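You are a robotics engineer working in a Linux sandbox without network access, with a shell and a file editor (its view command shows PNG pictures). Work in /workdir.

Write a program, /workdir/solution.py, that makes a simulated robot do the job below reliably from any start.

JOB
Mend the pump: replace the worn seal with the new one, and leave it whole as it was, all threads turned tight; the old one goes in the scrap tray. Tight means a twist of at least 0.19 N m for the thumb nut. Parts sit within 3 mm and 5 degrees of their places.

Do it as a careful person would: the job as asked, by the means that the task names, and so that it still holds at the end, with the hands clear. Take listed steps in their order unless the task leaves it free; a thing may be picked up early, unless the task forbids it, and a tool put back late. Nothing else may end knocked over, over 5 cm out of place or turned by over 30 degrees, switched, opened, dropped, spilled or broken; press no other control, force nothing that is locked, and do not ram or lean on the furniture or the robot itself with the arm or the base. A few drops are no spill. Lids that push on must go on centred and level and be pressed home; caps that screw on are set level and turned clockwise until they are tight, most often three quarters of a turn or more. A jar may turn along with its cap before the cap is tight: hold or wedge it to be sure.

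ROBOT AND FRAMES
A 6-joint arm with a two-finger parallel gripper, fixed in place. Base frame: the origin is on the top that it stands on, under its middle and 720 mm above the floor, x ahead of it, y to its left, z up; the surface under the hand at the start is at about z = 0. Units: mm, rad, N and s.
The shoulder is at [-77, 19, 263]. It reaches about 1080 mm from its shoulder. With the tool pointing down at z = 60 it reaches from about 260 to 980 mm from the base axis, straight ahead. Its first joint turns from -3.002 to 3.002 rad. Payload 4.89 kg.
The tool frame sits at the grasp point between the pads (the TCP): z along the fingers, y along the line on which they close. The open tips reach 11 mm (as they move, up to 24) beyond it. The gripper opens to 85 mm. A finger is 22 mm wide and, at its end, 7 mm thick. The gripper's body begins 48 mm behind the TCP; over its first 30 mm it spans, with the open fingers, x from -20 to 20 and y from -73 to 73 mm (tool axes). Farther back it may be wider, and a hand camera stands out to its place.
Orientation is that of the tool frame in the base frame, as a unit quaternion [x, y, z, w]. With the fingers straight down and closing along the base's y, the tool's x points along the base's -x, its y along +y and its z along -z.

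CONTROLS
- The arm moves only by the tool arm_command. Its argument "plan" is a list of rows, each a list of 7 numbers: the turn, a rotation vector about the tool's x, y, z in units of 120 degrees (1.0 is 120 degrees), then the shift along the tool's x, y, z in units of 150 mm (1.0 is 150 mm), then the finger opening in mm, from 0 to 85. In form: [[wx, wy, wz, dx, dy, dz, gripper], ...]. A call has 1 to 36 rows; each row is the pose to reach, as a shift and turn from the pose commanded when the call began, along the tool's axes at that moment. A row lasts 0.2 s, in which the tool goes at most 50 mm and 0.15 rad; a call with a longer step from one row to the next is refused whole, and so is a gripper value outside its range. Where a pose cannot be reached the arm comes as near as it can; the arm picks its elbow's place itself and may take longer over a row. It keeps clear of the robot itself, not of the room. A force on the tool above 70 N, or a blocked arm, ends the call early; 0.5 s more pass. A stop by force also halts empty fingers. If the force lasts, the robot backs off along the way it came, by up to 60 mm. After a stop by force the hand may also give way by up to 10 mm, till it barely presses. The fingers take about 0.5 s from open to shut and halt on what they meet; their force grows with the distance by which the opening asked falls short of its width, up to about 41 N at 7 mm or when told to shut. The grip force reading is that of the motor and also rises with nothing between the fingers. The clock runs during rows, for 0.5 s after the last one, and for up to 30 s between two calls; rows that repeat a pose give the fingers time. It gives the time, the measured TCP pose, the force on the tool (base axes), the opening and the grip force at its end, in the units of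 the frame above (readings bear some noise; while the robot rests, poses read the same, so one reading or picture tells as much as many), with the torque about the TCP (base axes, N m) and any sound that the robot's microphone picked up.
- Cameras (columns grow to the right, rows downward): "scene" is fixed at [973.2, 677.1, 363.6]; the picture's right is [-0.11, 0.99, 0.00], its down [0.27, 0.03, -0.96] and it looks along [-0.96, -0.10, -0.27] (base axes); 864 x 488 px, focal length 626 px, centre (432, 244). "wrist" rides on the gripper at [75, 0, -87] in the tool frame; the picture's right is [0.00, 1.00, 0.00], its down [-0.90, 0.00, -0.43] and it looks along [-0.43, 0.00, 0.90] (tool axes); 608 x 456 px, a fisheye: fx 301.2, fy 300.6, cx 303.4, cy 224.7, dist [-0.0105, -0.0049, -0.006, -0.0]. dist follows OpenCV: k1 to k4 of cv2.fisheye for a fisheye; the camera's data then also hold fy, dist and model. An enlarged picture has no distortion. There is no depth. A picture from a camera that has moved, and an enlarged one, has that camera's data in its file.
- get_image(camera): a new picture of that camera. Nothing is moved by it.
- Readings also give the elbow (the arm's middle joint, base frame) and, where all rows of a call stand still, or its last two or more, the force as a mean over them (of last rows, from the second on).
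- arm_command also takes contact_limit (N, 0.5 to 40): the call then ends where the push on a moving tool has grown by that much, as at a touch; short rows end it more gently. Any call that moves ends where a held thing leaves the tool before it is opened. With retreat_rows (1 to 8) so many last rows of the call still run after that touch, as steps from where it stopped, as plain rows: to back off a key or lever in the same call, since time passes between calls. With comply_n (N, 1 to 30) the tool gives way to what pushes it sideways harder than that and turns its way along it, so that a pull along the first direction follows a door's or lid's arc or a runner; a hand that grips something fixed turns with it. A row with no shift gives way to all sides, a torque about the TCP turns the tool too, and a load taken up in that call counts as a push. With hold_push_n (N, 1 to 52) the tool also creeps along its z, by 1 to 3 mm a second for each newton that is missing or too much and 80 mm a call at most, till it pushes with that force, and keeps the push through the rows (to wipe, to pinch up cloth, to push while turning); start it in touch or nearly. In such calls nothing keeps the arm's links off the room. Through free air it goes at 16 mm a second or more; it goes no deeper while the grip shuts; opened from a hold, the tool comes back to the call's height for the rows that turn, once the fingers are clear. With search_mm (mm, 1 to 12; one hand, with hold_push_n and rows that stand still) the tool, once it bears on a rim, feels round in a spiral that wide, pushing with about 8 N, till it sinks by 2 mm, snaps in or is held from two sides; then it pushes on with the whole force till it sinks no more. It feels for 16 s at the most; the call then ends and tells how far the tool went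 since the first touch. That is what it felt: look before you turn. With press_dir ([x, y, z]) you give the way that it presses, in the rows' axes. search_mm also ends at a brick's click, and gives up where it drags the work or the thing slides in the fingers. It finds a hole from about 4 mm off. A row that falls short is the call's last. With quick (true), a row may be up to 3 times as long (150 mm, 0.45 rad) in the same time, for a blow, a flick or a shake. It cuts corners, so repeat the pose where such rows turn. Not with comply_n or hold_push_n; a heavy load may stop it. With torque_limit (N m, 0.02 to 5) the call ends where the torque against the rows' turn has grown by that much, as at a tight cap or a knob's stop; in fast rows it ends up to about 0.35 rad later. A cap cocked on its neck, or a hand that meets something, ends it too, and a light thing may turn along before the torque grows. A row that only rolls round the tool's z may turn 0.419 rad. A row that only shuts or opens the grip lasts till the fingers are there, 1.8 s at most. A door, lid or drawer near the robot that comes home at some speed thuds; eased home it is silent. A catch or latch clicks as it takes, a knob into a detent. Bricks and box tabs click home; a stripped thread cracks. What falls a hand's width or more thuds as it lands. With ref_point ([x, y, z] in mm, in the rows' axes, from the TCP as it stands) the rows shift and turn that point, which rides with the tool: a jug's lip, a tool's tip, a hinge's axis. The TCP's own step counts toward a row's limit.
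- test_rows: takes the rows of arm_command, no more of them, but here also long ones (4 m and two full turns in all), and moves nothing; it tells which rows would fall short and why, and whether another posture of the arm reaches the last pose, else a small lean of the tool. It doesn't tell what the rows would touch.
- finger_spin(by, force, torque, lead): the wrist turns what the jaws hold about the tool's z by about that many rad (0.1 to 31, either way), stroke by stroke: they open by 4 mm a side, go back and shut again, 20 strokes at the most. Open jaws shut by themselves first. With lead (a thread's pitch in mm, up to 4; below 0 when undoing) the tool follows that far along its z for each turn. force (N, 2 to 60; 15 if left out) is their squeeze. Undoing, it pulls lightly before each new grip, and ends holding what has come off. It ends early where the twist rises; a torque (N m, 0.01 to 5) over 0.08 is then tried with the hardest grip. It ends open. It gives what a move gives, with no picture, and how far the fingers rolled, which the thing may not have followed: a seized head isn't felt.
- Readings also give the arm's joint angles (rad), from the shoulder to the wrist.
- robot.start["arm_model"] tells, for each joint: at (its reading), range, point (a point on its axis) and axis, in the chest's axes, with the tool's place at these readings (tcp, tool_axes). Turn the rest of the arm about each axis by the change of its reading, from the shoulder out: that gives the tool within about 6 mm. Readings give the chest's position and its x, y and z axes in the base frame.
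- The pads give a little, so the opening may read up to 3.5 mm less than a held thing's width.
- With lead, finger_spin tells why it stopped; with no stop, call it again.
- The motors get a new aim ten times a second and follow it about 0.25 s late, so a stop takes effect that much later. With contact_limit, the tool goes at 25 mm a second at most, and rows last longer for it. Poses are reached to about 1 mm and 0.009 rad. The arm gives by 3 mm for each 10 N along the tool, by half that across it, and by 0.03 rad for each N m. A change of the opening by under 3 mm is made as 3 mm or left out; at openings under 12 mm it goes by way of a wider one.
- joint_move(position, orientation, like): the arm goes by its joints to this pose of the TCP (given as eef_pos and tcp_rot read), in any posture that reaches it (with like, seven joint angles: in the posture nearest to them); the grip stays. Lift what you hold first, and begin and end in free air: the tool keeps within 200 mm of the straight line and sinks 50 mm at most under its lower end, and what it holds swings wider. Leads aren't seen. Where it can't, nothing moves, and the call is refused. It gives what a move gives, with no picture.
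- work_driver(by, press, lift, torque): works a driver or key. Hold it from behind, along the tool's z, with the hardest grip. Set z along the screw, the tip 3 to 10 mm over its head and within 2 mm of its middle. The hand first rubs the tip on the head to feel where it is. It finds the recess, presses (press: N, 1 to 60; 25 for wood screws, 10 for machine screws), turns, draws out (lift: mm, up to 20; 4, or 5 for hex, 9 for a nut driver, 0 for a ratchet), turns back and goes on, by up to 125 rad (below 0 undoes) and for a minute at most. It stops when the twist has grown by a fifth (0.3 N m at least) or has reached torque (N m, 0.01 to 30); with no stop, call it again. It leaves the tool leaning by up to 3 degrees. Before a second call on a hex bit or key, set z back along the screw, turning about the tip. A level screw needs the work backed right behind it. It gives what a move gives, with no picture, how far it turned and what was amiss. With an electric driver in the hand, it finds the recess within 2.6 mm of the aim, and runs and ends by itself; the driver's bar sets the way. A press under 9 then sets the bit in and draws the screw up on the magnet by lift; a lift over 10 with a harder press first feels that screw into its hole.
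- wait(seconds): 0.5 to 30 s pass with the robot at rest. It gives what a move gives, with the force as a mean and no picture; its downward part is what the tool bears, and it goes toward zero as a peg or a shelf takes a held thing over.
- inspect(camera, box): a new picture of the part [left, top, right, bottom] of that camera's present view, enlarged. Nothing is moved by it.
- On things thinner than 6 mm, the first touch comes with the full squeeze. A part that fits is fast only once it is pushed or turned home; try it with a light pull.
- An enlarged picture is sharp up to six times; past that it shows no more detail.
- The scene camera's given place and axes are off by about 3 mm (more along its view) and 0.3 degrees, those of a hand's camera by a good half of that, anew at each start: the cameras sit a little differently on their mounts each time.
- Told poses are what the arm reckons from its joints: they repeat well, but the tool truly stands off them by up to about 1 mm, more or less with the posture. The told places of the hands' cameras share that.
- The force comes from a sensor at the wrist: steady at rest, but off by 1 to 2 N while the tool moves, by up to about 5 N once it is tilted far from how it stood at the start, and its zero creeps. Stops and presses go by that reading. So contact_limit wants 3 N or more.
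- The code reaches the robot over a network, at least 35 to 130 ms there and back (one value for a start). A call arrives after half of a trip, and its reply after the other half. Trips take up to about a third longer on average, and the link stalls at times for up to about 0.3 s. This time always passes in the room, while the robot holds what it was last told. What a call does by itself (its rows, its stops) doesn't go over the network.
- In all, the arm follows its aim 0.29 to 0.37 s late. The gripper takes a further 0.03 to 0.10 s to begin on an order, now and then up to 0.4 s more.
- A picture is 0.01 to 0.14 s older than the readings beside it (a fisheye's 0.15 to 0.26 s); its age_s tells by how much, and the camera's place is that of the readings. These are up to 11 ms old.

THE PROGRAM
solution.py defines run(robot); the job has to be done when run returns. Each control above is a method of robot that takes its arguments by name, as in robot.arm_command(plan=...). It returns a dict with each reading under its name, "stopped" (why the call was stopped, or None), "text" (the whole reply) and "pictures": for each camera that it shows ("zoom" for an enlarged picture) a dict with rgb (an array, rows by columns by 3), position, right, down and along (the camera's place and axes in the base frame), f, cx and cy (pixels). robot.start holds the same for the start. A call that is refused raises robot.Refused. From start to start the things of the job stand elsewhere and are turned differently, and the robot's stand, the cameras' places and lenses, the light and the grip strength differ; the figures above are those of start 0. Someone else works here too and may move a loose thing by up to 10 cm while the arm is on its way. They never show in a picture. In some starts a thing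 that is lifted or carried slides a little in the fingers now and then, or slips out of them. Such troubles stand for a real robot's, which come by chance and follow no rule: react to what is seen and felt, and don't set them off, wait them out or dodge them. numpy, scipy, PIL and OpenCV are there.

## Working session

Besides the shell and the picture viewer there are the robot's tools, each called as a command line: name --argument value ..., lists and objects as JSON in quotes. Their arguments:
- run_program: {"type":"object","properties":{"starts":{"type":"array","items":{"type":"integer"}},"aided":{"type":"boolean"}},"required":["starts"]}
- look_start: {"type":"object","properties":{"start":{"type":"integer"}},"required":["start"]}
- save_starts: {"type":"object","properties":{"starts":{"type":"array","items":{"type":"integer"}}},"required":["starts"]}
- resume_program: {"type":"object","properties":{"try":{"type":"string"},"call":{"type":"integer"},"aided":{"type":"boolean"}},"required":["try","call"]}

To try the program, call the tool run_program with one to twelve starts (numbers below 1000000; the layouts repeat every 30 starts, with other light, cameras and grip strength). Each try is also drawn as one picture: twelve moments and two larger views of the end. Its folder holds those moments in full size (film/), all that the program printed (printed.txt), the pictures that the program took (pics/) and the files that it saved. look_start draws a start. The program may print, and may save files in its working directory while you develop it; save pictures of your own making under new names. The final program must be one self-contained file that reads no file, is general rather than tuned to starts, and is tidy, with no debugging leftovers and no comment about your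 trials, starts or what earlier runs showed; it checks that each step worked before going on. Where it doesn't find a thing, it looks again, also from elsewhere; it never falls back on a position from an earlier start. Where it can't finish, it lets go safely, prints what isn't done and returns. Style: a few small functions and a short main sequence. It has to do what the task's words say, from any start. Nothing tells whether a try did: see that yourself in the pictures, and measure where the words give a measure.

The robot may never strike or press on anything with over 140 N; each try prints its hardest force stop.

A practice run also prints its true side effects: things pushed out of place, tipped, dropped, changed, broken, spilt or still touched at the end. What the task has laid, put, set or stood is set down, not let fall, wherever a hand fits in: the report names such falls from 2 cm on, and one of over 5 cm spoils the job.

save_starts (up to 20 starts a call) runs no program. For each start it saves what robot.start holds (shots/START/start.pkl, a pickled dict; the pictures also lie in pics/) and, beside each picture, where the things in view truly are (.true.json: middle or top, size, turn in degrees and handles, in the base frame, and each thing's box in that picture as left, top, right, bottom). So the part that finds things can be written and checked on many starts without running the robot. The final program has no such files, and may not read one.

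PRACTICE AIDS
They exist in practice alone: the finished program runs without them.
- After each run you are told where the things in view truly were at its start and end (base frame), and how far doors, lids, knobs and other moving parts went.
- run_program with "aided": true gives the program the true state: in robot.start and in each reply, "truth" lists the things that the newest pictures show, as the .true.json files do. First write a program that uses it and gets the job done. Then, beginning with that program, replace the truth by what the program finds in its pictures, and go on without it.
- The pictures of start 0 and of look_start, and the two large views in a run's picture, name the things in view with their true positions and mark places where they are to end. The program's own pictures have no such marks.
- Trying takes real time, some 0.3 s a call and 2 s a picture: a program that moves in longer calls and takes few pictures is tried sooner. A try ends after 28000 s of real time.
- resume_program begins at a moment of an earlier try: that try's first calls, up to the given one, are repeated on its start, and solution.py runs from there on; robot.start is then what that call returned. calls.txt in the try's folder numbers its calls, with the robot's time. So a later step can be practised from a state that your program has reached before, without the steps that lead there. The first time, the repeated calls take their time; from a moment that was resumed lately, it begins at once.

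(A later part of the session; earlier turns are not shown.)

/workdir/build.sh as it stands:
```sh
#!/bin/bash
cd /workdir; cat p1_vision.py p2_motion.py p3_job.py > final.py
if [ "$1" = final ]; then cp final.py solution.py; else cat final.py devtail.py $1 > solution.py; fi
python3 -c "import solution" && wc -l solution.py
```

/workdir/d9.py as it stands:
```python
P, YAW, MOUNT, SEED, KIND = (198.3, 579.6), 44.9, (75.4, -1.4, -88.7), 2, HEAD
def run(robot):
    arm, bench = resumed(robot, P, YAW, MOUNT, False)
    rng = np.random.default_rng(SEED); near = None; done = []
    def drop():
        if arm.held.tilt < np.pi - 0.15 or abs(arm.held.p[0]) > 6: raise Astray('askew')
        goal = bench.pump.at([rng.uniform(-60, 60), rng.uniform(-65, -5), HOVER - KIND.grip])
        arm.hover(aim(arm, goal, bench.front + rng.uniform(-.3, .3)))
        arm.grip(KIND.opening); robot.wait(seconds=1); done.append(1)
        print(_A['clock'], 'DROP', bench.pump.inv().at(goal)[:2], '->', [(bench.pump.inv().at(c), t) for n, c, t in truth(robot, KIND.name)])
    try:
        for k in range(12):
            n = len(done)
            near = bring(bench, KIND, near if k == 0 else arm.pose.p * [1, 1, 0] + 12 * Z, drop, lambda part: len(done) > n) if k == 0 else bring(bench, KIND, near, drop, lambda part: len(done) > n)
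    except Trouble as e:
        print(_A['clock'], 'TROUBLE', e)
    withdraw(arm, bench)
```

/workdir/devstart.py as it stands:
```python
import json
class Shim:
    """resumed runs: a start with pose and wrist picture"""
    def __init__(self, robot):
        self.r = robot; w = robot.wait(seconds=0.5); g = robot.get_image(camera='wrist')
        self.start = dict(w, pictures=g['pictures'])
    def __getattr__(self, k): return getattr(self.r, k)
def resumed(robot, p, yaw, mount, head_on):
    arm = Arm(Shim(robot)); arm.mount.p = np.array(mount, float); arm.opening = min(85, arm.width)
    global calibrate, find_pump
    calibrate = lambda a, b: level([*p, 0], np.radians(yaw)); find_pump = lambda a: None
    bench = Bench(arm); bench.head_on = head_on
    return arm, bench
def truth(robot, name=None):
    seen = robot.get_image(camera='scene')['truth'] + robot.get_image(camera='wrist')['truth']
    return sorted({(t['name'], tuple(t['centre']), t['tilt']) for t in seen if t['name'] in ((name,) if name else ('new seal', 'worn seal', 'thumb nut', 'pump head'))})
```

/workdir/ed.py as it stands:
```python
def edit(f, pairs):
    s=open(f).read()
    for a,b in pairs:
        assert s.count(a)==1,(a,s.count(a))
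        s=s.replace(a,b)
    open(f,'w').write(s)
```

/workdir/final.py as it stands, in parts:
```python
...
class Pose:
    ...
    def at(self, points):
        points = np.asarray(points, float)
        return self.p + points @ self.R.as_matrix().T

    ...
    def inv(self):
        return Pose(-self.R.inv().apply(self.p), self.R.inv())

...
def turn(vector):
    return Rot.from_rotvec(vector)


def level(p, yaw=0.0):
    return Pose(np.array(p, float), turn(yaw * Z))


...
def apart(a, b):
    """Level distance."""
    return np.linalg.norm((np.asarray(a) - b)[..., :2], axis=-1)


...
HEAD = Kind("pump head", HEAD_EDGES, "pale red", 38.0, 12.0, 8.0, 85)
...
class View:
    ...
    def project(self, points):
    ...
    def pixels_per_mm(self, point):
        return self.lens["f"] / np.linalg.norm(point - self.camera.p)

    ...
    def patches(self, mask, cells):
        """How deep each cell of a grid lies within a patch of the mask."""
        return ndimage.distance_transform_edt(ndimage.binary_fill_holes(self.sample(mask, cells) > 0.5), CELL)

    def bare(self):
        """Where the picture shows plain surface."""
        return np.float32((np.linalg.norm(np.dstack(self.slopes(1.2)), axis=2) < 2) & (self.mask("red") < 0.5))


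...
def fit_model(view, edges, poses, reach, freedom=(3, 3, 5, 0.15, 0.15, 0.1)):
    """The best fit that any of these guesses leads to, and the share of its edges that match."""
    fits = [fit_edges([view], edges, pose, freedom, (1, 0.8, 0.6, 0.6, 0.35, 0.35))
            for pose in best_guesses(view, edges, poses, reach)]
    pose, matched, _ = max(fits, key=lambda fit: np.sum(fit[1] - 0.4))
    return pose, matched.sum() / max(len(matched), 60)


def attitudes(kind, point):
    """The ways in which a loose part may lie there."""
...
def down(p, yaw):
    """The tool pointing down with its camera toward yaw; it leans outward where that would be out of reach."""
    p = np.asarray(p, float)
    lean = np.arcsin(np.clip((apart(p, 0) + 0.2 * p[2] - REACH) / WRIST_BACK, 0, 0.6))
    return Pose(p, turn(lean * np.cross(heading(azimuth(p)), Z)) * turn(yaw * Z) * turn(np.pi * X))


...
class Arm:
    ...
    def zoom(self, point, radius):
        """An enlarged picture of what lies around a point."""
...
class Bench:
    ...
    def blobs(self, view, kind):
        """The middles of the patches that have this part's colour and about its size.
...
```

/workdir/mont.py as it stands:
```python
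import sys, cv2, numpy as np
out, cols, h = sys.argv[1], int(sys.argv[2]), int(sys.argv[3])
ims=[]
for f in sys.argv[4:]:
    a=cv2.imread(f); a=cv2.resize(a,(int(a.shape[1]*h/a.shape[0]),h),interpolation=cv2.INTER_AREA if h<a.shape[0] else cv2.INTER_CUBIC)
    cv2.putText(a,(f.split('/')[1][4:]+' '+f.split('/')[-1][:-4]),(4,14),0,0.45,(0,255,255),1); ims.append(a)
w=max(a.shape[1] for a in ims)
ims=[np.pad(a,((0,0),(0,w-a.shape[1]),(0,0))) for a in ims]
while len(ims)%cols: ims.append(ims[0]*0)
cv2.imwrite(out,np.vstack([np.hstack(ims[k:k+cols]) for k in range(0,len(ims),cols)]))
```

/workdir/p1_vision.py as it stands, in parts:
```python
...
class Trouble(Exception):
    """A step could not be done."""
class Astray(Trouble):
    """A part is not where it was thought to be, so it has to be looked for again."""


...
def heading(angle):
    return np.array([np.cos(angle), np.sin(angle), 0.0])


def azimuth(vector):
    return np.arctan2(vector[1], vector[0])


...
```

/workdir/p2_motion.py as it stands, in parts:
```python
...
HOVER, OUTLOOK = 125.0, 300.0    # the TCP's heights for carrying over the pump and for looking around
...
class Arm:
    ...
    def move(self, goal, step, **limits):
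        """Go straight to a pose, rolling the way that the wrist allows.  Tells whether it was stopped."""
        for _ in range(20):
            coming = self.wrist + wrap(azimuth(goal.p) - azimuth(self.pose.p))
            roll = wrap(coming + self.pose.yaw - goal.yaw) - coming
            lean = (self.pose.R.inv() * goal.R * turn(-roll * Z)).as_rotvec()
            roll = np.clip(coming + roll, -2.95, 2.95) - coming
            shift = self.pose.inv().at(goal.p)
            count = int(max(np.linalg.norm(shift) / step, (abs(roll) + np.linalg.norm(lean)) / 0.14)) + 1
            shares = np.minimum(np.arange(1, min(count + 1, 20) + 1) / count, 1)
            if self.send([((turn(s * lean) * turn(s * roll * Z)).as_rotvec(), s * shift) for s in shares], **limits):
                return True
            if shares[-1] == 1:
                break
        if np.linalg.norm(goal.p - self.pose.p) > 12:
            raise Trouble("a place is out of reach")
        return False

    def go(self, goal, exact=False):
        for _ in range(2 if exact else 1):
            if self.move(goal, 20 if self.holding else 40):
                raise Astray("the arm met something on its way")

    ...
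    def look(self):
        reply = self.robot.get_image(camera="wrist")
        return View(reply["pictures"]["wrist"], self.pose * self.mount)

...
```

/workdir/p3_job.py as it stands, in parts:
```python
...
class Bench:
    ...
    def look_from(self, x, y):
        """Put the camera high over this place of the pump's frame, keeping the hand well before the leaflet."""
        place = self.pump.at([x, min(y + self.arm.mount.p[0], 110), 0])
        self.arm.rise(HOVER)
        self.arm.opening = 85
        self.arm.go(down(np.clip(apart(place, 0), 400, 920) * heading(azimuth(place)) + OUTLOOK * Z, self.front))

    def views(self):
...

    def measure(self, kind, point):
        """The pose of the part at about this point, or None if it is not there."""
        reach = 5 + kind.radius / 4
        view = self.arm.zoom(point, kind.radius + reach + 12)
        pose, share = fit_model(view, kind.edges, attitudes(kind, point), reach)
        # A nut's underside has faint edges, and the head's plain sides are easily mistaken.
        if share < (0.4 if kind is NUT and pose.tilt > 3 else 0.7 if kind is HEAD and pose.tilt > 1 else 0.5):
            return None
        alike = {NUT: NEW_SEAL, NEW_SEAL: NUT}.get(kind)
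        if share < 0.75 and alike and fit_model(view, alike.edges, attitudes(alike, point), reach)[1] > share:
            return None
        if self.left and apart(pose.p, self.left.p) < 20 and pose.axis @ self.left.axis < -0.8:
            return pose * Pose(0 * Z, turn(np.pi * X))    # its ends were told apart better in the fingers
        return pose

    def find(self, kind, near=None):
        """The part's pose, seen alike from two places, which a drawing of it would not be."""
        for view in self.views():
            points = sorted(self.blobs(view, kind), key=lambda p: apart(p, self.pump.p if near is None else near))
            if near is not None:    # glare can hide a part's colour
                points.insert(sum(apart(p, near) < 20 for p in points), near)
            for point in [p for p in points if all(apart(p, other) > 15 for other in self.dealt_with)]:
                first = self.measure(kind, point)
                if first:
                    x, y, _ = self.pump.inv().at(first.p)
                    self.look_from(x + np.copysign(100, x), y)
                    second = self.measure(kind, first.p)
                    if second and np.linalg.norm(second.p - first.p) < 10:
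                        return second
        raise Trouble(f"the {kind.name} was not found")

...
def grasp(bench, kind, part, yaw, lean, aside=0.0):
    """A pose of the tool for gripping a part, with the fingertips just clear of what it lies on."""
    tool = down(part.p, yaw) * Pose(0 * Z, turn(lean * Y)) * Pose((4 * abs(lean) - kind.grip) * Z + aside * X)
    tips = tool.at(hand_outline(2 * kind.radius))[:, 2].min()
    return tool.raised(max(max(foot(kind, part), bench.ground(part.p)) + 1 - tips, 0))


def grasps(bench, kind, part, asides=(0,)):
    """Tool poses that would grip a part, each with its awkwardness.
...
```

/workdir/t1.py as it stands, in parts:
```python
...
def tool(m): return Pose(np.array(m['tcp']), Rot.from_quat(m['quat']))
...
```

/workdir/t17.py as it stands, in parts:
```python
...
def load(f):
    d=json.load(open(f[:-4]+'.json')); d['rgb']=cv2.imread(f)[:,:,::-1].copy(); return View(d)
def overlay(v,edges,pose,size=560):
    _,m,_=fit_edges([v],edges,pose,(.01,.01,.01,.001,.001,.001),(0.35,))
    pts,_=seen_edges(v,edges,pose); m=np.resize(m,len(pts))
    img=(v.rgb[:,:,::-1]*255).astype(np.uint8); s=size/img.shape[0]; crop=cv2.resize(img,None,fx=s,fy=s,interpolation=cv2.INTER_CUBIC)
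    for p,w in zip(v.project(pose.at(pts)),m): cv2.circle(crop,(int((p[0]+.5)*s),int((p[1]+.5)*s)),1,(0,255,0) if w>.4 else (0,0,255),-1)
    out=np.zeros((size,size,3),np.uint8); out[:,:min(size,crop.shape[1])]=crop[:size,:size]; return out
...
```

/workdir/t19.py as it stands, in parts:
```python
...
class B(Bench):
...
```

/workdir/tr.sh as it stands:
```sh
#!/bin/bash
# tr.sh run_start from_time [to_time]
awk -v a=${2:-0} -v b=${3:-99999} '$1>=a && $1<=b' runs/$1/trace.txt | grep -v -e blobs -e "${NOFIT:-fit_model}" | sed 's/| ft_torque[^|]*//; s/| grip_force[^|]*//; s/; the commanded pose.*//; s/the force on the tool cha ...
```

resume_program --try "028_start138" --call 234 --aided true

```text
start 138: the program ran to its end; ended at 952 s after 358 calls; force stops 0; side effects: pp nut1 on the floor; picture: runs/033_start138/film.png
truly, at the start (base frame, mm): new seal middle [382.0, 533.0, 6.0], turned 6.0 degrees; pump head middle [198.0, 580.0, 62.0], turned 45.0 degrees; thumb nut middle [178.0, 560.0, 82.0], turned 45.0 degrees; thumb nut middle [218.0, 600.0, 82.0], turned 45.0 degrees; scrap top [368.0, 721.0, 4.0], turned 42.0 degrees; leaflet middle [-64.0, 681.0, 133.0], turned 41.0 degrees; seal rest middle [85.0, 410.0, 7.0], turned 49.0 degrees; bleed screw middle [-144.0, 295.0, 23.0], turned 45.0 degrees; vacuum gauge middle [-87.0, 238.0, 27.0], turned 45.0 degrees; yellow cartridge middle [-175.0, 239.0, 46.0], turned 45.0 degrees; red cartridge middle [-208.0, 272.0, 46.0], turned 45.0 degrees; green cartridge middle [-143.0, 206.0, 46.0], turned 45.0 degrees
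truly, at the end (base frame, mm): new seal middle [198.0, 580.0, 56.0], turned -9.0 degrees; pump head middle [342.0, 444.0, 21.0], turned 13.0 degrees; thumb nut middle [374.0, 454.0, 9.0], turned 134.0 degrees; worn seal middle [368.0, 722.0, 10.0], turned 90.0 degrees; scrap top [368.0, 721.0, 4.0], turned 42.0 degrees; seal rest middle [85.0, 410.0, 7.0], turned 49.0 degrees
404.0 DROP [-28.6 -47.1] -> [(array([ -52.7, -143.1,   12. ]), 0)]
450.7 DROP [-49. -29.] -> [(array([-159.5, -107.3,   12. ]), 0)]
506.9 DROP [-37.5 -61.7] -> []
Trying again: askew.
Trying again: askew.
635.2 DROP [ 18.9 -31.3] -> [(array([ -33. , -107.8,   12. ]), 180)]
Trying again: askew.
Trying again: askew.
752.9 DROP [ -8.1 -24.8] -> [(array([   6.1, -197.5,   21. ]), 166)]
949.2 TROUBLE the pump head was not found
```

```bash
cd /workdir && NOFIT='0\.[0-3][0-9])' ./tr.sh 033_start138 752 960 | cut -c1-150 | head -20; ./tr.sh 033_start138 505 755 | grep -e find -e "in place" -e look_in | cut -c1-140; grep -E "get_image|inspect" runs/033_start138/calls.txt | awk '{print NR, $0}' | awk '$3>=752 && $3<=790' | head -12;  ls runs/033_start138/pics/*.png | wc -l; grep -c -E "get_image|inspect" runs/033_start138/calls.txt
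```

```text
757.7 c160 fit_model -> (<[210.9 568.6  36.7] y-134.9 t88.5> 0.41) 
761.6 c161 fit_model -> (<[341.2 444.   21. ] y12.4 t166.2> 0.86) 
766.7 c163 fit_model -> (<[338.7 445.4  25.4] y-168.5 t171.9> 0.47) 
781.5 c168 fit_model -> (<[204.  570.8  36.1] y-135.2 t89.5> 0.50) 
790.9 c171 fit_model -> (<[221.3 548.8  39.5] y44.8 t90.9> 0.49) 
820.9 c180 fit_model -> (<[341.1 445.1  18.1] y-166.9 t167.8> 0.67) 
892.0 c201 fit_model -> (<[209.4 570.3  35.7] y-134.0 t92.9> 0.45) 
895.5 c202 fit_model -> (<[337.  443.8  19.5] y17.0 t178.2> 0.40) 
949.2 c219 find RAISED the pump head was not found
949.2 c219 bring RAISED the pump head was not found
525.5 c60 find  pump head [216.8 508.8  12. ] -> <[229.5 425.3  12.7] y116.4 t179.9> 
537.1 c64 find  pump head [229.5 425.3  12.7] -> <[229.7 424.9  12. ] y116.5 t180.0> 
555.4 c71 look_in_hand -> None lean 135.9 w 75.9
555.4 c71 in place? <[223.8 422.3  14.8] y-153.7 t134.2> 26.3 [ -86. -132.   12.]
579.6 c82 find  pump head [357.7 566.5  12. ] -> <[356.1 569.2  30.1] y45.0 t90.8> 
595.1 c89 look_in_hand -> None lean 47.4 w 75.9
595.1 c89 in place? <[359.  566.4  15.7] y-44.6 t134.2> -1.0 [ 104.5 -119.8   12. ]
614.3 c97 find  pump head [354.3 570.3  12. ] -> <[355.8 569.4  13.3] y45.2 t0.4> 
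629.6 c104 look_in_hand -> None lean -0.6 w 75.9
649.3 c112 find  pump head [233.4 571.9  22. ] -> <[250.1 480.1  12.7] y7.4 t179.3> 
660.4 c116 find  pump head [250.1 480.1  12.7] -> <[250.4 480.4  13.1] y7.4 t179.4> 
676.5 c123 look_in_hand -> None lean -134.9 w 75.9
676.5 c123 in place? <[250.3 486.6  15. ] y-82.4 t135.1> 16.0 [ -32.8 -108.2   12. ]
698.3 c133 find  pump head [355.4 568.6  12. ] -> <[356.5 569.2  30.5] y-135.2 t89.3> 
713.0 c140 look_in_hand -> None lean -45.3 w 75.9
713.0 c140 in place? <[354.9 570.6  14.2] y-44.9 t134.7> -1.0 [ 104.8 -120.7   12. ]
731.9 c148 find  pump head [359.  567.2  12. ] -> <[357.4 569.5  12.9] y45.1 t0.4> 
747.1 c155 look_in_hand -> None lean -0.2 w 75.9
119 469 754.5 s get_image
120 470 754.6 s get_image
121 472 756.5 s get_image
122 474 757.7 s inspect
123 476 761.7 s inspect
124 479 766.8 s inspect
125 481 770.2 s inspect
126 483 774.7 s get_image
127 485 775.9 s inspect
128 487 780.4 s get_image
129 489 781.5 s inspect
130 491 784.8 s inspect
132
180
```

```bash
cd /workdir && cat > e.py <<'E'
from ed import edit
edit('p3_job.py', [
("    def measure(self, kind, point):", "    def measure(self, kind, point, *guesses):"),
("fit_model(view, kind.edges, attitudes(kind, point), reach)", "fit_model(view, kind.edges, [*attitudes(kind, point), *guesses], reach)"),
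("second = self.measure(kind, first.p)", "second = self.measure(kind, first.p, first)"),
("""    tool = down(part.p, yaw) * Pose(0 * Z, turn(lean * Y)) * Pose((4 * abs(lean) - kind.grip) * Z + aside * X)
""", """    tool = down(part.p, yaw)
    _, along, up = (tool.inv() * part).R.apply(X)
    if kind is HEAD and abs(up) > 0.1:      # one of its ends rests on something
        tool *= Pose(0 * Z, turn(np.arctan(up / along) * X))
    tool *= Pose(0 * Z, turn(lean * Y)) * Pose((4 * abs(lean) - kind.grip) * Z + aside * X)
"""),
])
E
python3 e.py; sed -i 's/^P, YAW.*/P, YAW, MOUNT, SEED, KIND = (198.3, 579.6), 44.9, (75.4, -1.4, -88.7), 3, HEAD/' d9.py; ./build.sh "devstart.py d9.py"
```

```text
1094 solution.py
```

resume_program --try "033_start138" --call 470 --aided true

```text
start 138: the program ran to its end; ended at 1546 s after 474 calls; force stops 0; side effects: pp nut1 on the floor; picture: runs/034_start138/film.png
truly, at the start (base frame, mm): new seal middle [382.0, 533.0, 6.0], turned 6.0 degrees; pump head middle [198.0, 580.0, 62.0], turned 45.0 degrees; thumb nut middle [178.0, 560.0, 82.0], turned 45.0 degrees; thumb nut middle [218.0, 600.0, 82.0], turned 45.0 degrees; scrap top [368.0, 721.0, 4.0], turned 42.0 degrees; leaflet middle [-64.0, 681.0, 133.0], turned 41.0 degrees; seal rest middle [85.0, 410.0, 7.0], turned 49.0 degrees; bleed screw middle [-144.0, 295.0, 23.0], turned 45.0 degrees; vacuum gauge middle [-87.0, 238.0, 27.0], turned 45.0 degrees; yellow cartridge middle [-175.0, 239.0, 46.0], turned 45.0 degrees; red cartridge middle [-208.0, 272.0, 46.0], turned 45.0 degrees; green cartridge middle [-143.0, 206.0, 46.0], turned 45.0 degrees
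truly, at the end (base frame, mm): new seal middle [198.0, 580.0, 56.0], turned -9.0 degrees; pump head middle [327.0, 213.0, 12.0], turned -1.0 degrees; thumb nut middle [531.0, 402.0, 8.0], turned 10.0 degrees; worn seal middle [368.0, 722.0, 10.0], turned 90.0 degrees; scrap top [368.0, 721.0, 4.0], turned 42.0 degrees; seal rest middle [85.0, 410.0, 7.0], turned 49.0 degrees
Trying again: askew.
Trying again: askew.
862.8 DROP [-49.7 -50.8] -> [(array([ -55.4, -205.4,   12. ]), 0)]
911.5 DROP [  9.9 -59.4] -> [(array([ -26.4, -238.6,   12. ]), 180)]
Trying again: askew.
Trying again: askew.
Trying again: askew.
1077.2 DROP [ -2.5 -55.4] -> [(array([  72.6, -251.1,   12. ]), 180)]
Trying again: askew.
Trying again: askew.
1341.9 DROP [-46.4 -41.5] -> [(array([-167.6, -350.5,   12. ]), 180)]
1542.7 TROUBLE the pump head was not found
```

```bash
cd /workdir && NOFIT='0\.[0-3][0-9])' ./tr.sh 034_start138 1342 1600 | cut -c1-150 | head -20; ./tr.sh 034_start138 911 1342 | grep -e find -e "in place" -e look_in -e set_down | cut -c1-140; python3 mont.py v/a.png 4 330 $(ls runs/034_start138/pics/*wrist.png | tail -8)
```

```text
1346.7 c237 fit_model -> (<[210.7 525.3  36. ] y45.2 t90.4> 0.48) 
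1363.7 c242 fit_model -> (<[190.1 518.6  38. ] y-135.0 t89.3> 0.57) 
1482.4 c275 fit_model -> (<[325.1 214.3  12.8] y178.3 t179.2> 0.40) 
1539.4 c292 fit_model -> (<[327.  213.4  12.2] y-1.2 t179.4> 0.43) 
1542.7 c293 find RAISED the pump head was not found
1542.7 c293 bring RAISED the pump head was not found
924.5 c74 find  pump head [243.8 548.1  12. ] -> <[346.4 392.5  12.7] y-73.2 t179.9> 
935.0 c78 find  pump head [346.4 392.5  12.7] -> <[346.4 392.3  12.8] y106.8 t179.9> 
951.2 c85 look_in_hand -> None lean 179.9 w 75.9
965.2 c91 set_down  [294.3 503.1   0. ] -> None 
972.8 c95 find  pump head [295.  501.8  12. ] -> <[293.2 503.9  13.7] y-134.9 t179.6> 
993.1 c103 look_in_hand -> None lean 135.4 w 75.9
993.1 c103 in place? <[290.6 507.1  14.1] y135.1 t134.6> 81.1 [  14.1 -122.4   12. ]
1008.5 c110 set_down  [292.7 388.5   0. ] -> None 
1017.0 c114 find  pump head [293.  388.6  12. ] -> <[290.6 389.1  28. ] y-135.0 t90.0> 
1031.7 c121 look_in_hand -> None lean 44.5 w 75.9
1031.7 c121 in place? <[293.8 386.6  16.3] y-45.1 t135.5> 19.5 [ -68.5 -200.8   12. ]
1045.1 c127 set_down  [292.9 501.7   0. ] -> None 
1053.1 c131 find  pump head [291.  503.4  12. ] -> <[291.6 503.2  13.7] y-135.0 t0.6> 
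1067.8 c138 look_in_hand -> None lean -0.1 w 75.9
1175.3 c171 find  pump head [236.8 537.6  12. ] -> <[425.5 453.3  12.9] y91.1 t179.4> 
1243.6 c191 find  pump head [425.5 453.3  12.9] -> <[425.7 453.1  13. ] y91.2 t179.5> 
1260.2 c198 look_in_hand -> None lean 136.1 w 75.9
1260.2 c198 in place? <[433.2 453.   16.3] y1.5 t134.2> 23.8 [  72.  -250.5   12. ]
1273.5 c204 set_down  [290.1 487.5   0. ] -> None 
1282.2 c208 find  pump head [290.8 486.2  12. ] -> <[286.8 488.6  28.2] y44.7 t87.8> 
1297.5 c215 look_in_hand -> None lean 49.6 w 75.9
1297.5 c215 in place? <[292.3 483.8  18.6] y-45.2 t134.2> 9.5 [  -1.  -130.5   12. ]
1311.0 c221 set_down  [280.  375.8   0. ] -> None 
1320.3 c225 find  pump head [278.7 377.   12. ] -> <[278.  376.6  14. ] y45.2 t0.9> 
1335.8 c232 look_in_hand -> None lean -0.7 w 75.9
```

View /workdir/v/a.png

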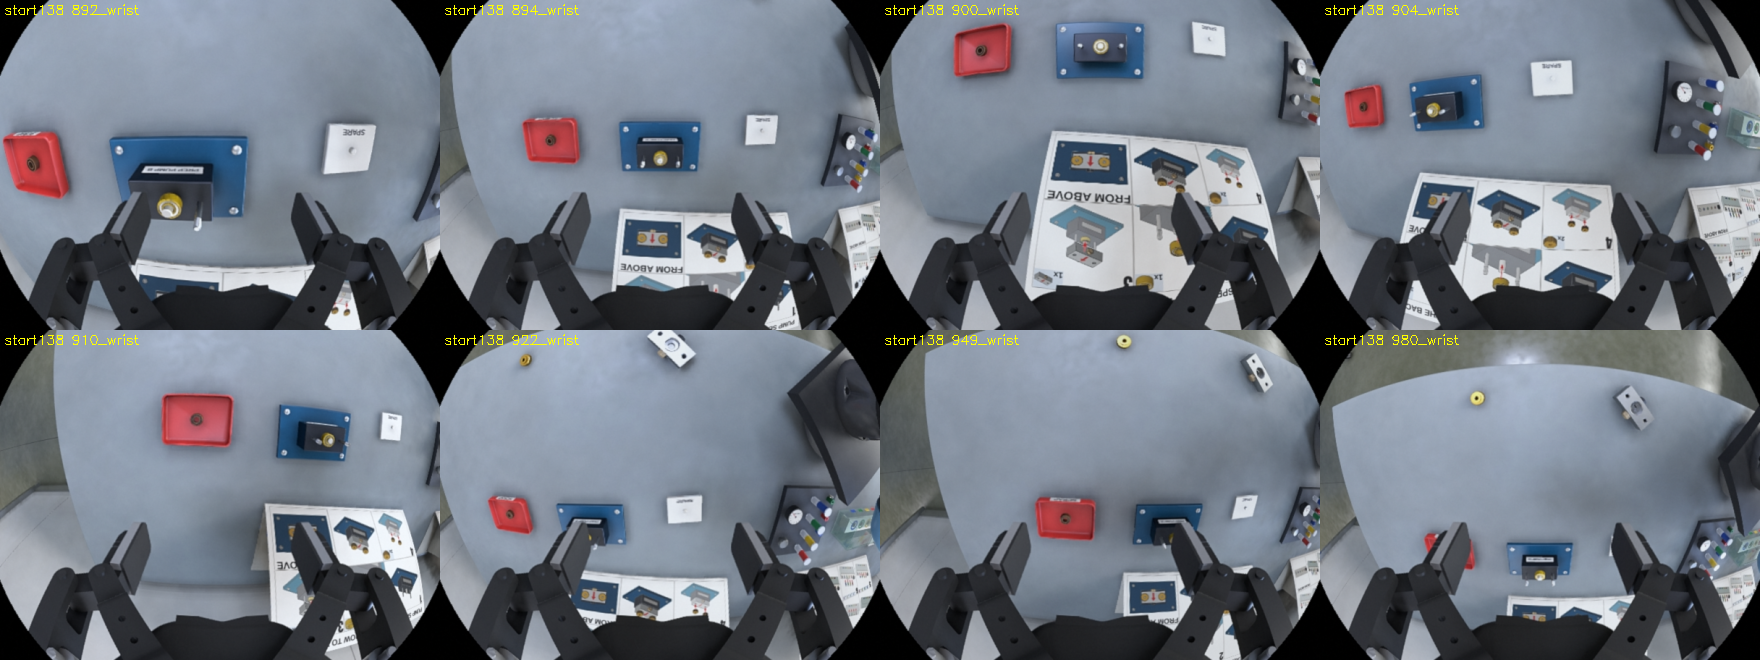

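```bash
cd /workdir && cat > t21.py <<'E'
from t17 import *
import glob
out=[]; c=np.array([327,213,12.])
for f in sorted(glob.glob('runs/034_start138/pics/*zoom.png'))[-40:]:
    v=load(f); uv=v.project(c); h,w=v.rgb.shape[:2]
    if 0.1*w<uv[0]<0.9*w and 0.1*h<uv[1]<0.9*h:
        pose,share=fit_model(v,HEAD.edges,[Pose(c,turn(-0.02*Z)*turn(np.pi*X))],8); print(f[-14:],pose.p.round(),round(share,2),v.pixels_per_mm(c).round(1)); out.append(overlay(v,HEAD.edges,pose,500))
cv2.imwrite('v/a.png',np.hstack(out))
E
./build.sh final; python3 t21.py
```

```text
1005 solution.py
s/947_zoom.png [324. 213.  12.] 0.86 2.9
s/973_zoom.png [324. 214.  12.] 0.4 0.7
s/975_zoom.png [324. 214.  12.] 0.42 0.7
s/977_zoom.png [324. 215.  13.] 0.34 0.6
```

View /workdir/v/a.png

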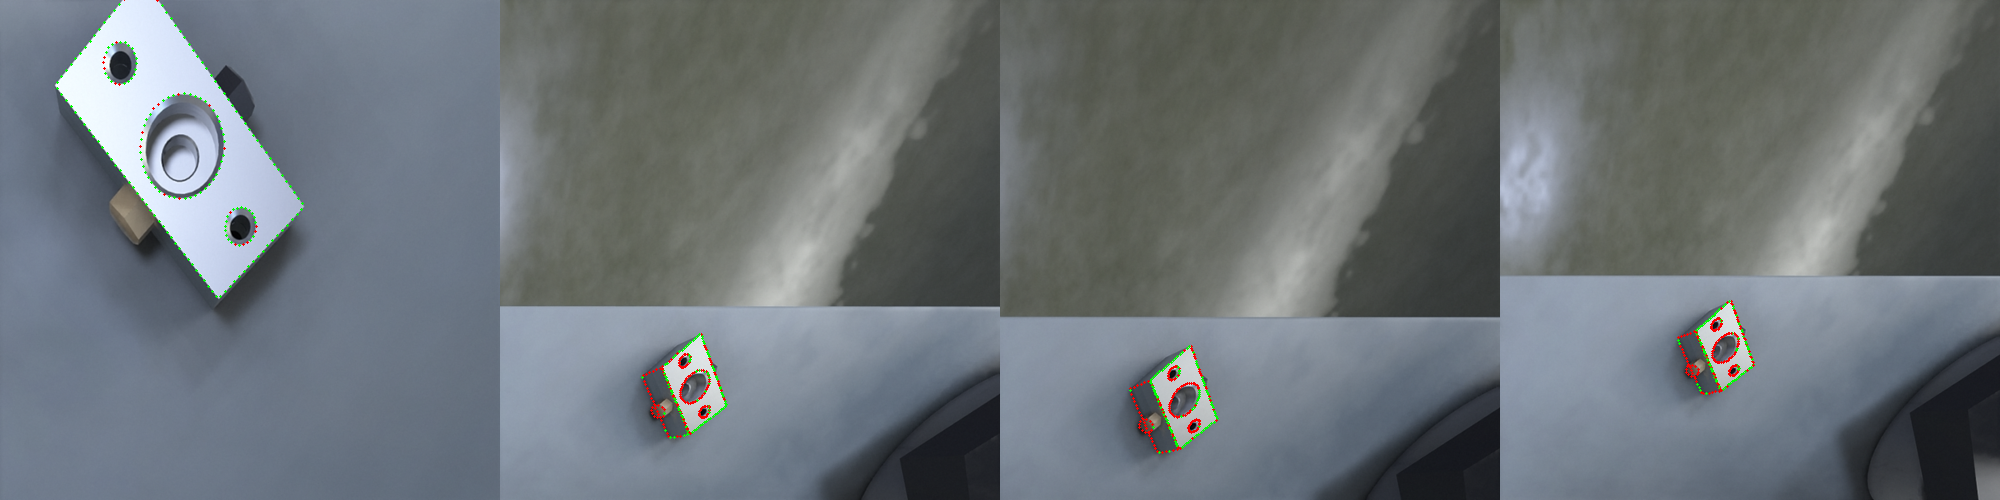

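```bash
cd /workdir && ls runs/034_start138/pics/ | grep png | tail -5; awk '$1>=1525' runs/034_start138/trace.txt | cut -c1-120; tail -9 runs/034_start138/calls.txt; cat > t22.py <<'E'
from t19 import *
b=B((198.3,579.6),44.9)
for n in (922,949,980):
    v=load(f'runs/034_start138/pics/{n}_wrist.png'); c=b.cells+12*Z; d=v.patches(1-v.bare(),c)
    print(n,[b.pump.inv().at(p)[:2].round().astype(int).tolist() for p in b.blobs(v,HEAD)], d[apart(c,[327,213,0])<20].max())
cv2.imwrite('v/a.png',np.hstack([(v.rgb[:,:,::-1]*255).astype(np.uint8),cv2.cvtColor((v.bare()*255).astype(np.uint8),cv2.COLOR_GRAY2BGR)]))
E
python3 t22.py
```

```text
990_zoom.png
992_zoom.png
994_zoom.png
996_zoom.png
998_zoom.png
1526.0 c288 fit_model -> (<[-100.   481.5   26.4] y-47.2 t89.9> 0.21) 
1529.4 c289 fit_model -> (<[422.  717.6  26.3] y95.8 t94.0> 0.34) 
1532.7 c290 fit_model -> (<[421.9 727.2  26.6] y-84.2 t88.7> 0.34) 
1536.1 c291 fit_model -> (<[420.2 746.4  26. ] y-84.3 t89.6> 0.29) 
1539.4 c292 fit_model -> (<[327.  213.4  12.2] y-1.2 t179.4> 0.43) 
1542.7 c293 fit_model -> (<[291.9 839.3  12.1] y-70.8 t175.6> 0.17) 
1542.7 c293 find RAISED the pump head was not found
1542.7 c293 bring RAISED the pump head was not found
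936 1532.7 s wait
937 1532.8 s inspect
938 1536.1 s wait
939 1536.2 s inspect
940 1539.4 s wait
941 1539.4 s inspect
942 1542.7 s wait
943 1542.8 s inspect
944 1546.0 s arm_command
922 [[-186, -332], [-201, -42], [-60, -4], [12, -39], [56, 15], [100, 96], [104, 102], [106, 106], [118, 127]] 21.540659228538015
949 [[-143, -356], [-182, -338], [-174, -332], [-418, -309], [-414, -81], [43, 15], [-22, -38], [-27, -36], [-50, -17], [-84, 46], [-136, 132]] 37.94733192202055
980 [[265, -48], [156, -47], [160, -18], [162, -10], [170, 14], [-159, -362], [-199, -32], [174, -65], [255, -54], [257, 121], [-274, 140]] 24.413111231467404
```

View /workdir/v/a.png

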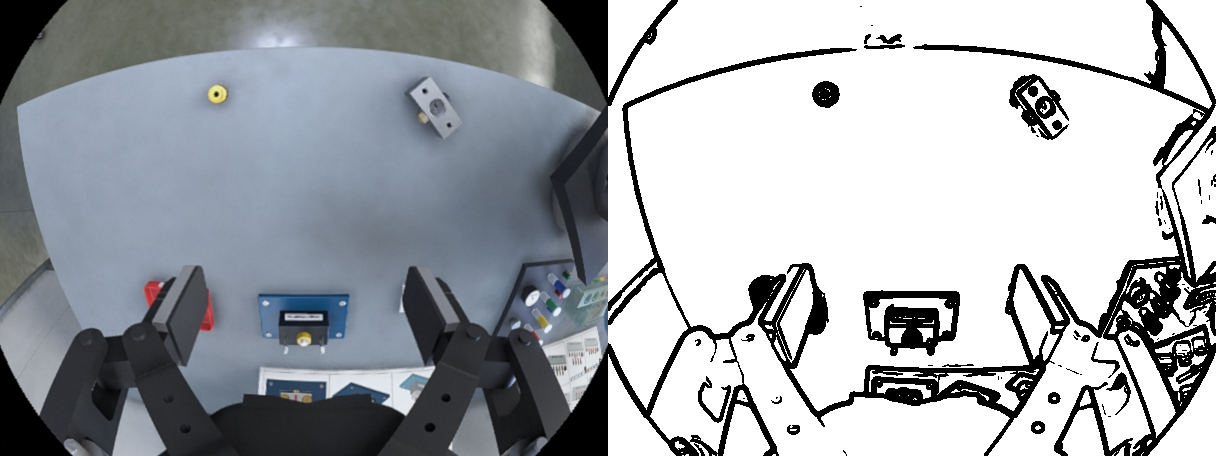

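```bash
cd /workdir && python3 - <<'E'
from t17 import *
c=np.array([327,213,12.]); v=load('runs/034_start138/pics/996_zoom.png'); print(v.pixels_per_mm(c), v.rgb.shape)
pose,share=fit_model(v,HEAD.edges,[Pose(c,turn(-0.02*Z)*turn(np.pi*X))],8); print(share); cv2.imwrite('v/a.png',overlay(v,HEAD.edges,pose,500))
E
```

```text
3.468887124497138 (608, 608, 3)
0.0
```

View /workdir/v/a.png

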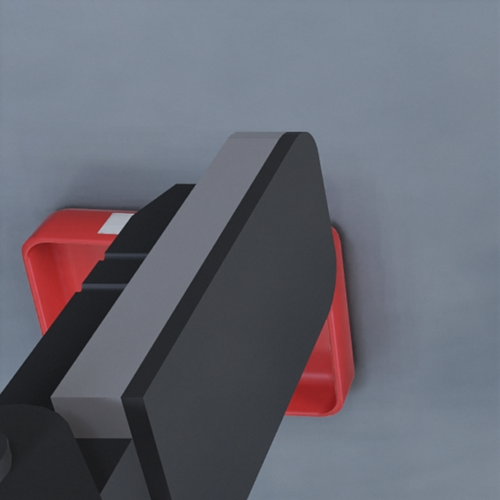

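```bash
cd /workdir && cat > e.py <<'E'
from ed import edit
edit('p3_job.py', [
("""                first = self.measure(kind, point)
                if first:
                    x, y, _ = self.pump.inv().at(first.p)
                    self.look_from(x + np.copysign(100, x), y)
""", """                x, y, _ = self.pump.inv().at(point)
                if apart(point, self.arm.pose.p) > 170:
                    self.look_from(x, y)
                first = self.measure(kind, point)
                if first:
                    self.look_from(x + np.copysign(100, x), y)
"""),
])
E
python3 e.py; awk '$2>=1341 && $2<=1346' runs/034_start138/calls.txt | tr '\n' ';'; sed -i 's/44.9, (75.4, -1.4, -88.7), 3/44.9, (75.4, -1.4, -88.7), 4/; s/range(12)/range(4)/' d9.py; ./build.sh "devstart.py d9.py"
```

```text
824 1341.9 s arm_command;825 1343.4 s wait;826 1343.5 s get_image;827 1343.6 s get_image;828 1345.4 s arm_command;829 1345.5 s get_image;1096 solution.py
```

resume_program --try "034_start138" --call 827 --aided true

```text
start 138: the program ran to its end; ended at 1382 s after 25 calls; force stops 0; side effects: pp nut1 on the floor; picture: runs/035_start138/film.png
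truly, at the start (base frame, mm): new seal middle [382.0, 533.0, 6.0], turned 6.0 degrees; pump head middle [198.0, 580.0, 62.0], turned 45.0 degrees; thumb nut middle [178.0, 560.0, 82.0], turned 45.0 degrees; thumb nut middle [218.0, 600.0, 82.0], turned 45.0 degrees; scrap top [368.0, 721.0, 4.0], turned 42.0 degrees; leaflet middle [-64.0, 681.0, 133.0], turned 41.0 degrees; seal rest middle [85.0, 410.0, 7.0], turned 49.0 degrees; bleed screw middle [-144.0, 295.0, 23.0], turned 45.0 degrees; vacuum gauge middle [-87.0, 238.0, 27.0], turned 45.0 degrees; yellow cartridge middle [-175.0, 239.0, 46.0], turned 45.0 degrees; red cartridge middle [-208.0, 272.0, 46.0], turned 45.0 degrees; green cartridge middle [-143.0, 206.0, 46.0], turned 45.0 degrees
truly, at the end (base frame, mm): new seal middle [198.0, 580.0, 56.0], turned -9.0 degrees; pump head middle [327.0, 213.0, 12.0], turned -1.0 degrees; thumb nut middle [531.0, 402.0, 8.0], turned 10.0 degrees; worn seal middle [368.0, 722.0, 10.0], turned 90.0 degrees; scrap top [368.0, 721.0, 4.0], turned 42.0 degrees; bleed screw middle [-144.0, 295.0, 23.0], turned 45.0 degrees; red cartridge middle [-208.0, 272.0, 46.0], turned 45.0 degrees; yellow cartridge middle [-175.0, 239.0, 46.0], turned 45.0 degrees; vacuum gauge middle [-87.0, 238.0, 27.0], turned 45.0 degrees; green cartridge middle [-143.0, 206.0, 46.0], turned 45.0 degrees; blue cartridge middle [-110.0, 174.0, 46.0], turned 45.0 degrees; fittings holder middle [-159.0, 223.0, 8.0], turned 45.0 degrees; yellow stopcock middle [-245.0, 231.0, 23.0], turned 45.0 degrees; blue stopcock middle [-212.0, 198.0, 23.0], turned 45.0 degrees; red stopcock middle [-180.0, 166.0, 23.0], turned 45.0 degrees; leaflet middle [-64.0, 681.0, 133.0], turned 41.0 degrees
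1380.8 TROUBLE a place is out of reach
```

```bash
cd /workdir && NOFIT='0\.[0-3][0-9])' ./tr.sh 035_start138 1342 3000 | cut -c1-150 | head -24
```

```text
1350.0 c3 fit_model -> (<[ 98.3 406.7  25.5] y-131.3 t85.3> 0.40) 
1358.2 c6 fit_model -> (<[145.9 563.8  35.2] y44.6 t88.7> 0.41) 
1370.9 c10 fit_model -> (<[149.9 582.8  35.1] y-135.1 t91.4> 0.56) 
1376.5 c12 fit_model -> (<[ 98.5 406.8  25.3] y-131.2 t85.6> 0.40) 
1380.8 c13    ! eef_pos: [-124.4, 392.7, 299.5] | ft_force: [1.5, 0.2, 0.4] | w: 85.1 | out of reach, approached as far as the arm can: row 5 (row 5: 
1380.8 c13 find RAISED a place is out of reach
1380.8 c13 bring RAISED a place is out of reach
```

```bash
cd /workdir && grep "out of reach" runs/035_start138/trace.txt | head -1 | cut -c1-420; python3 -c "
from final import *
print(level([198.3,579.6,0],np.radians(44.9)).inv().at([-124,393,0]))"
```

```text
1380.8 c13    ! eef_pos: [-124.4, 392.7, 299.5] | ft_force: [1.5, 0.2, 0.4] | ft_torque: [-0.01, 0.18, 0.01] | gripper_width: 85.1 | grip_force: 0.0 | out of reach, approached as far as the arm can: row 5 (row 5: the arm would meet the robot's body; short by 8.0 mm and 0.0 rad)
[-360.01356479   95.32619351    0.        ]
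```

```bash
cd /workdir && cat > e.py <<'E'
from ed import edit
edit('p3_job.py', [
("""        self.arm.go(down(np.clip(apart(place, 0), 400, 920) * heading(azimuth(place)) + OUTLOOK * Z, self.front))
""", """        place = np.clip(apart(place, 0), 430, 920) * heading(azimuth(place))
        with suppress(Astray):      # a view from short of there will do
            self.arm.go(down(place + OUTLOOK * Z, self.front))
"""),
])
edit('p2_motion.py', [('raise Trouble("a place is out of reach")', 'raise Astray("a place is out of reach")')])
edit('p1_vision.py', [('"""A part is not where it was thought to be, so it has to be looked for again."""', '"""Things are not as they were thought to be, so the step needs a new look."""')])
E
python3 e.py; ./build.sh "devstart.py d9.py"
```

```text
1098 solution.py
```

resume_program --try "034_start138" --call 827 --aided true

```text
start 138: the program ran to its end; ended at 1572 s after 121 calls; force stops 0; side effects: pp nut1 on the floor; picture: runs/036_start138/film.png
truly, at the start (base frame, mm): new seal middle [382.0, 533.0, 6.0], turned 6.0 degrees; pump head middle [198.0, 580.0, 62.0], turned 45.0 degrees; thumb nut middle [178.0, 560.0, 82.0], turned 45.0 degrees; thumb nut middle [218.0, 600.0, 82.0], turned 45.0 degrees; scrap top [368.0, 721.0, 4.0], turned 42.0 degrees; leaflet middle [-64.0, 681.0, 133.0], turned 41.0 degrees; seal rest middle [85.0, 410.0, 7.0], turned 49.0 degrees; bleed screw middle [-144.0, 295.0, 23.0], turned 45.0 degrees; vacuum gauge middle [-87.0, 238.0, 27.0], turned 45.0 degrees; yellow cartridge middle [-175.0, 239.0, 46.0], turned 45.0 degrees; red cartridge middle [-208.0, 272.0, 46.0], turned 45.0 degrees; green cartridge middle [-143.0, 206.0, 46.0], turned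 45.0 degrees
truly, at the end (base frame, mm): new seal middle [198.0, 580.0, 56.0], turned -9.0 degrees; pump head middle [327.0, 213.0, 12.0], turned -1.0 degrees; thumb nut middle [531.0, 402.0, 8.0], turned 10.0 degrees; worn seal middle [368.0, 722.0, 10.0], turned 90.0 degrees; scrap top [368.0, 721.0, 4.0], turned 42.0 degrees; seal rest middle [85.0, 410.0, 7.0], turned 49.0 degrees; vacuum gauge middle [-87.0, 238.0, 27.0], turned 45.0 degrees; bleed screw middle [-144.0, 295.0, 23.0], turned 45.0 degrees; blue cartridge middle [-110.0, 174.0, 46.0], turned 45.0 degrees; green cartridge middle [-143.0, 206.0, 46.0], turned 45.0 degrees; yellow cartridge middle [-175.0, 239.0, 46.0], turned 45.0 degrees; leaflet middle [-64.0, 681.0, 133.0], turned 41.0 degrees; red cartridge middle [-208.0, 272.0, 46.0], turned 45.0 degrees; fittings holder middle [-159.0, 223.0, 8.0], turned 45.0 degrees
1567.5 TROUBLE the pump head was not found
```

```bash
cd /workdir && NOFIT='0\.[0-5][0-9])' ./tr.sh 036_start138 1342 3000 | cut -c1-150 | head -24
```

```text
1397.8 c19 fit_model -> (<[153.4 586.6  49.2] y-135.2 t90.4> 0.60) 
1442.1 c32 fit_model -> (<[217.4 550.8  39.7] y-134.9 t89.9> 0.60) 
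1566.5 c67    ! eef_pos: [147.4, 366.5, 300.2] | ft_force: [1.7, -0.2, 1.1] | w: 85.1 | out of reach, approached as far as the arm can: row 7 (row 7: 
1567.5 c68 find RAISED the pump head was not found
1567.5 c68 bring RAISED the pump head was not found
```

```bash
cd /workdir && awk '$1>=1450' runs/036_start138/trace.txt | cut -c1-330 | sed 's/| ft_force.*grip_force//'; ls runs/036_start138/pics | wc -l
```

```text
1453.9 c35 fit_model -> (<[188.3 520.5  32.7] y-135.3 t89.4> 0.32) 
1458.1 c36 fit_model -> (<[135.6 562.8  35.5] y-44.9 t89.7> 0.24) 
1462.0 c37 fit_model -> (<[133.3 555.9  35.9] y-135.1 t89.8> 0.19) 
1466.5 c38 fit_model -> (<[111.  570.6  26.1] y44.9 t89.7> 0.16) 
1470.8 c39 fit_model -> (<[ 16.3 586.4  27.9] y-149.9 t86.2> 0.08) 
1474.8 c40 fit_model -> (<[ 16.4 586.5  27.7] y-149.8 t86.3> 0.09) 
1478.8 c41 fit_model -> (<[ 10.3 582.1  27.5] y-150.0 t85.3> 0.09) 
1483.0 c42 fit_model -> (<[  4.  575.2  25.7] y25.4 t89.0> 0.06) 
1489.6 c44 fit_model -> (<[323.8 213.6  11.5] y-1.3 t178.0> 0.46) 
1493.2 c45 fit_model -> (<[333.6 211.7  24.9] y-1.3 t92.7> 0.32) 
1498.3 c47 fit_model -> (<[130.1  77.5  26.1] y89.9 t90.2> 0.35) 
1507.1 c50 fit_model -> (<[334.4 686.4  25.3] y131.8 t90.3> 0.39) 
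1510.9 c51 fit_model -> (<[330.4 691.2  25.4] y-48.2 t90.2> 0.39) 
1516.6 c53 fit_model -> (<[ 70.2 694.9  11.9] y40.7 t179.1> 0.38) 
1522.3 c55 fit_model -> (<[329.1 692.9  24.6] y-48.2 t90.1> 0.37) 
1526.0 c56 fit_model -> (<[328.1 693.8  25.9] y-48.1 t89.9> 0.34) 
1529.7 c57 fit_model -> (<[321.5 701.2  26. ] y-48.2 t89.8> 0.24) 
1533.3 c58 fit_model -> (<[364.9 680.2  26.2] y41.8 t89.4> 0.24) 
1539.9 c60 fit_model -> (<[ 76.7 426.   24.9] y48.7 t89.0> 0.37) 
1546.7 c62 fit_model -> (<[410.8 743.7  26.1] y-48.2 t90.3> 0.26) 
1550.4 c63 fit_model -> (<[407.5 747.4  26.3] y131.7 t89.4> 0.32) 
1554.0 c64 fit_model -> (<[307.9 856.1  12. ] y155.8 t180.0> 0.00) 
1561.6 c66 fit_model -> (<[-103.5  486.7   26.1] y-139.3 t90.3> 0.31) 
1566.5 c67    ! eef_pos: [147.4, 366.5, 300.2] : 0.0 | out of reach, approached as far as the arm can: row 7 (row 7: the arm would meet the robot's body; short by 30.0 mm and 0.0 rad)
1567.5 c68 fit_model -> (<[327.  226.7  26. ] y-167.5 t90.0> 0.00) 
1567.5 c68 find RAISED the pump head was not found
1567.5 c68 bring RAISED the pump head was not found
104
```

```bash
cd /workdir && sed -i "s#034_start138#036_start138#; s#\[-40:\]##" t21.py && ./build.sh final && python3 t21.py
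```

```text
1009 solution.py
s/946_zoom.png [324. 213.  11.] 0.97 3.4
s/976_zoom.png [324. 213.  11.] 0.97 3.5
s/979_zoom.png [324. 213.  11.] 0.97 3.3
```

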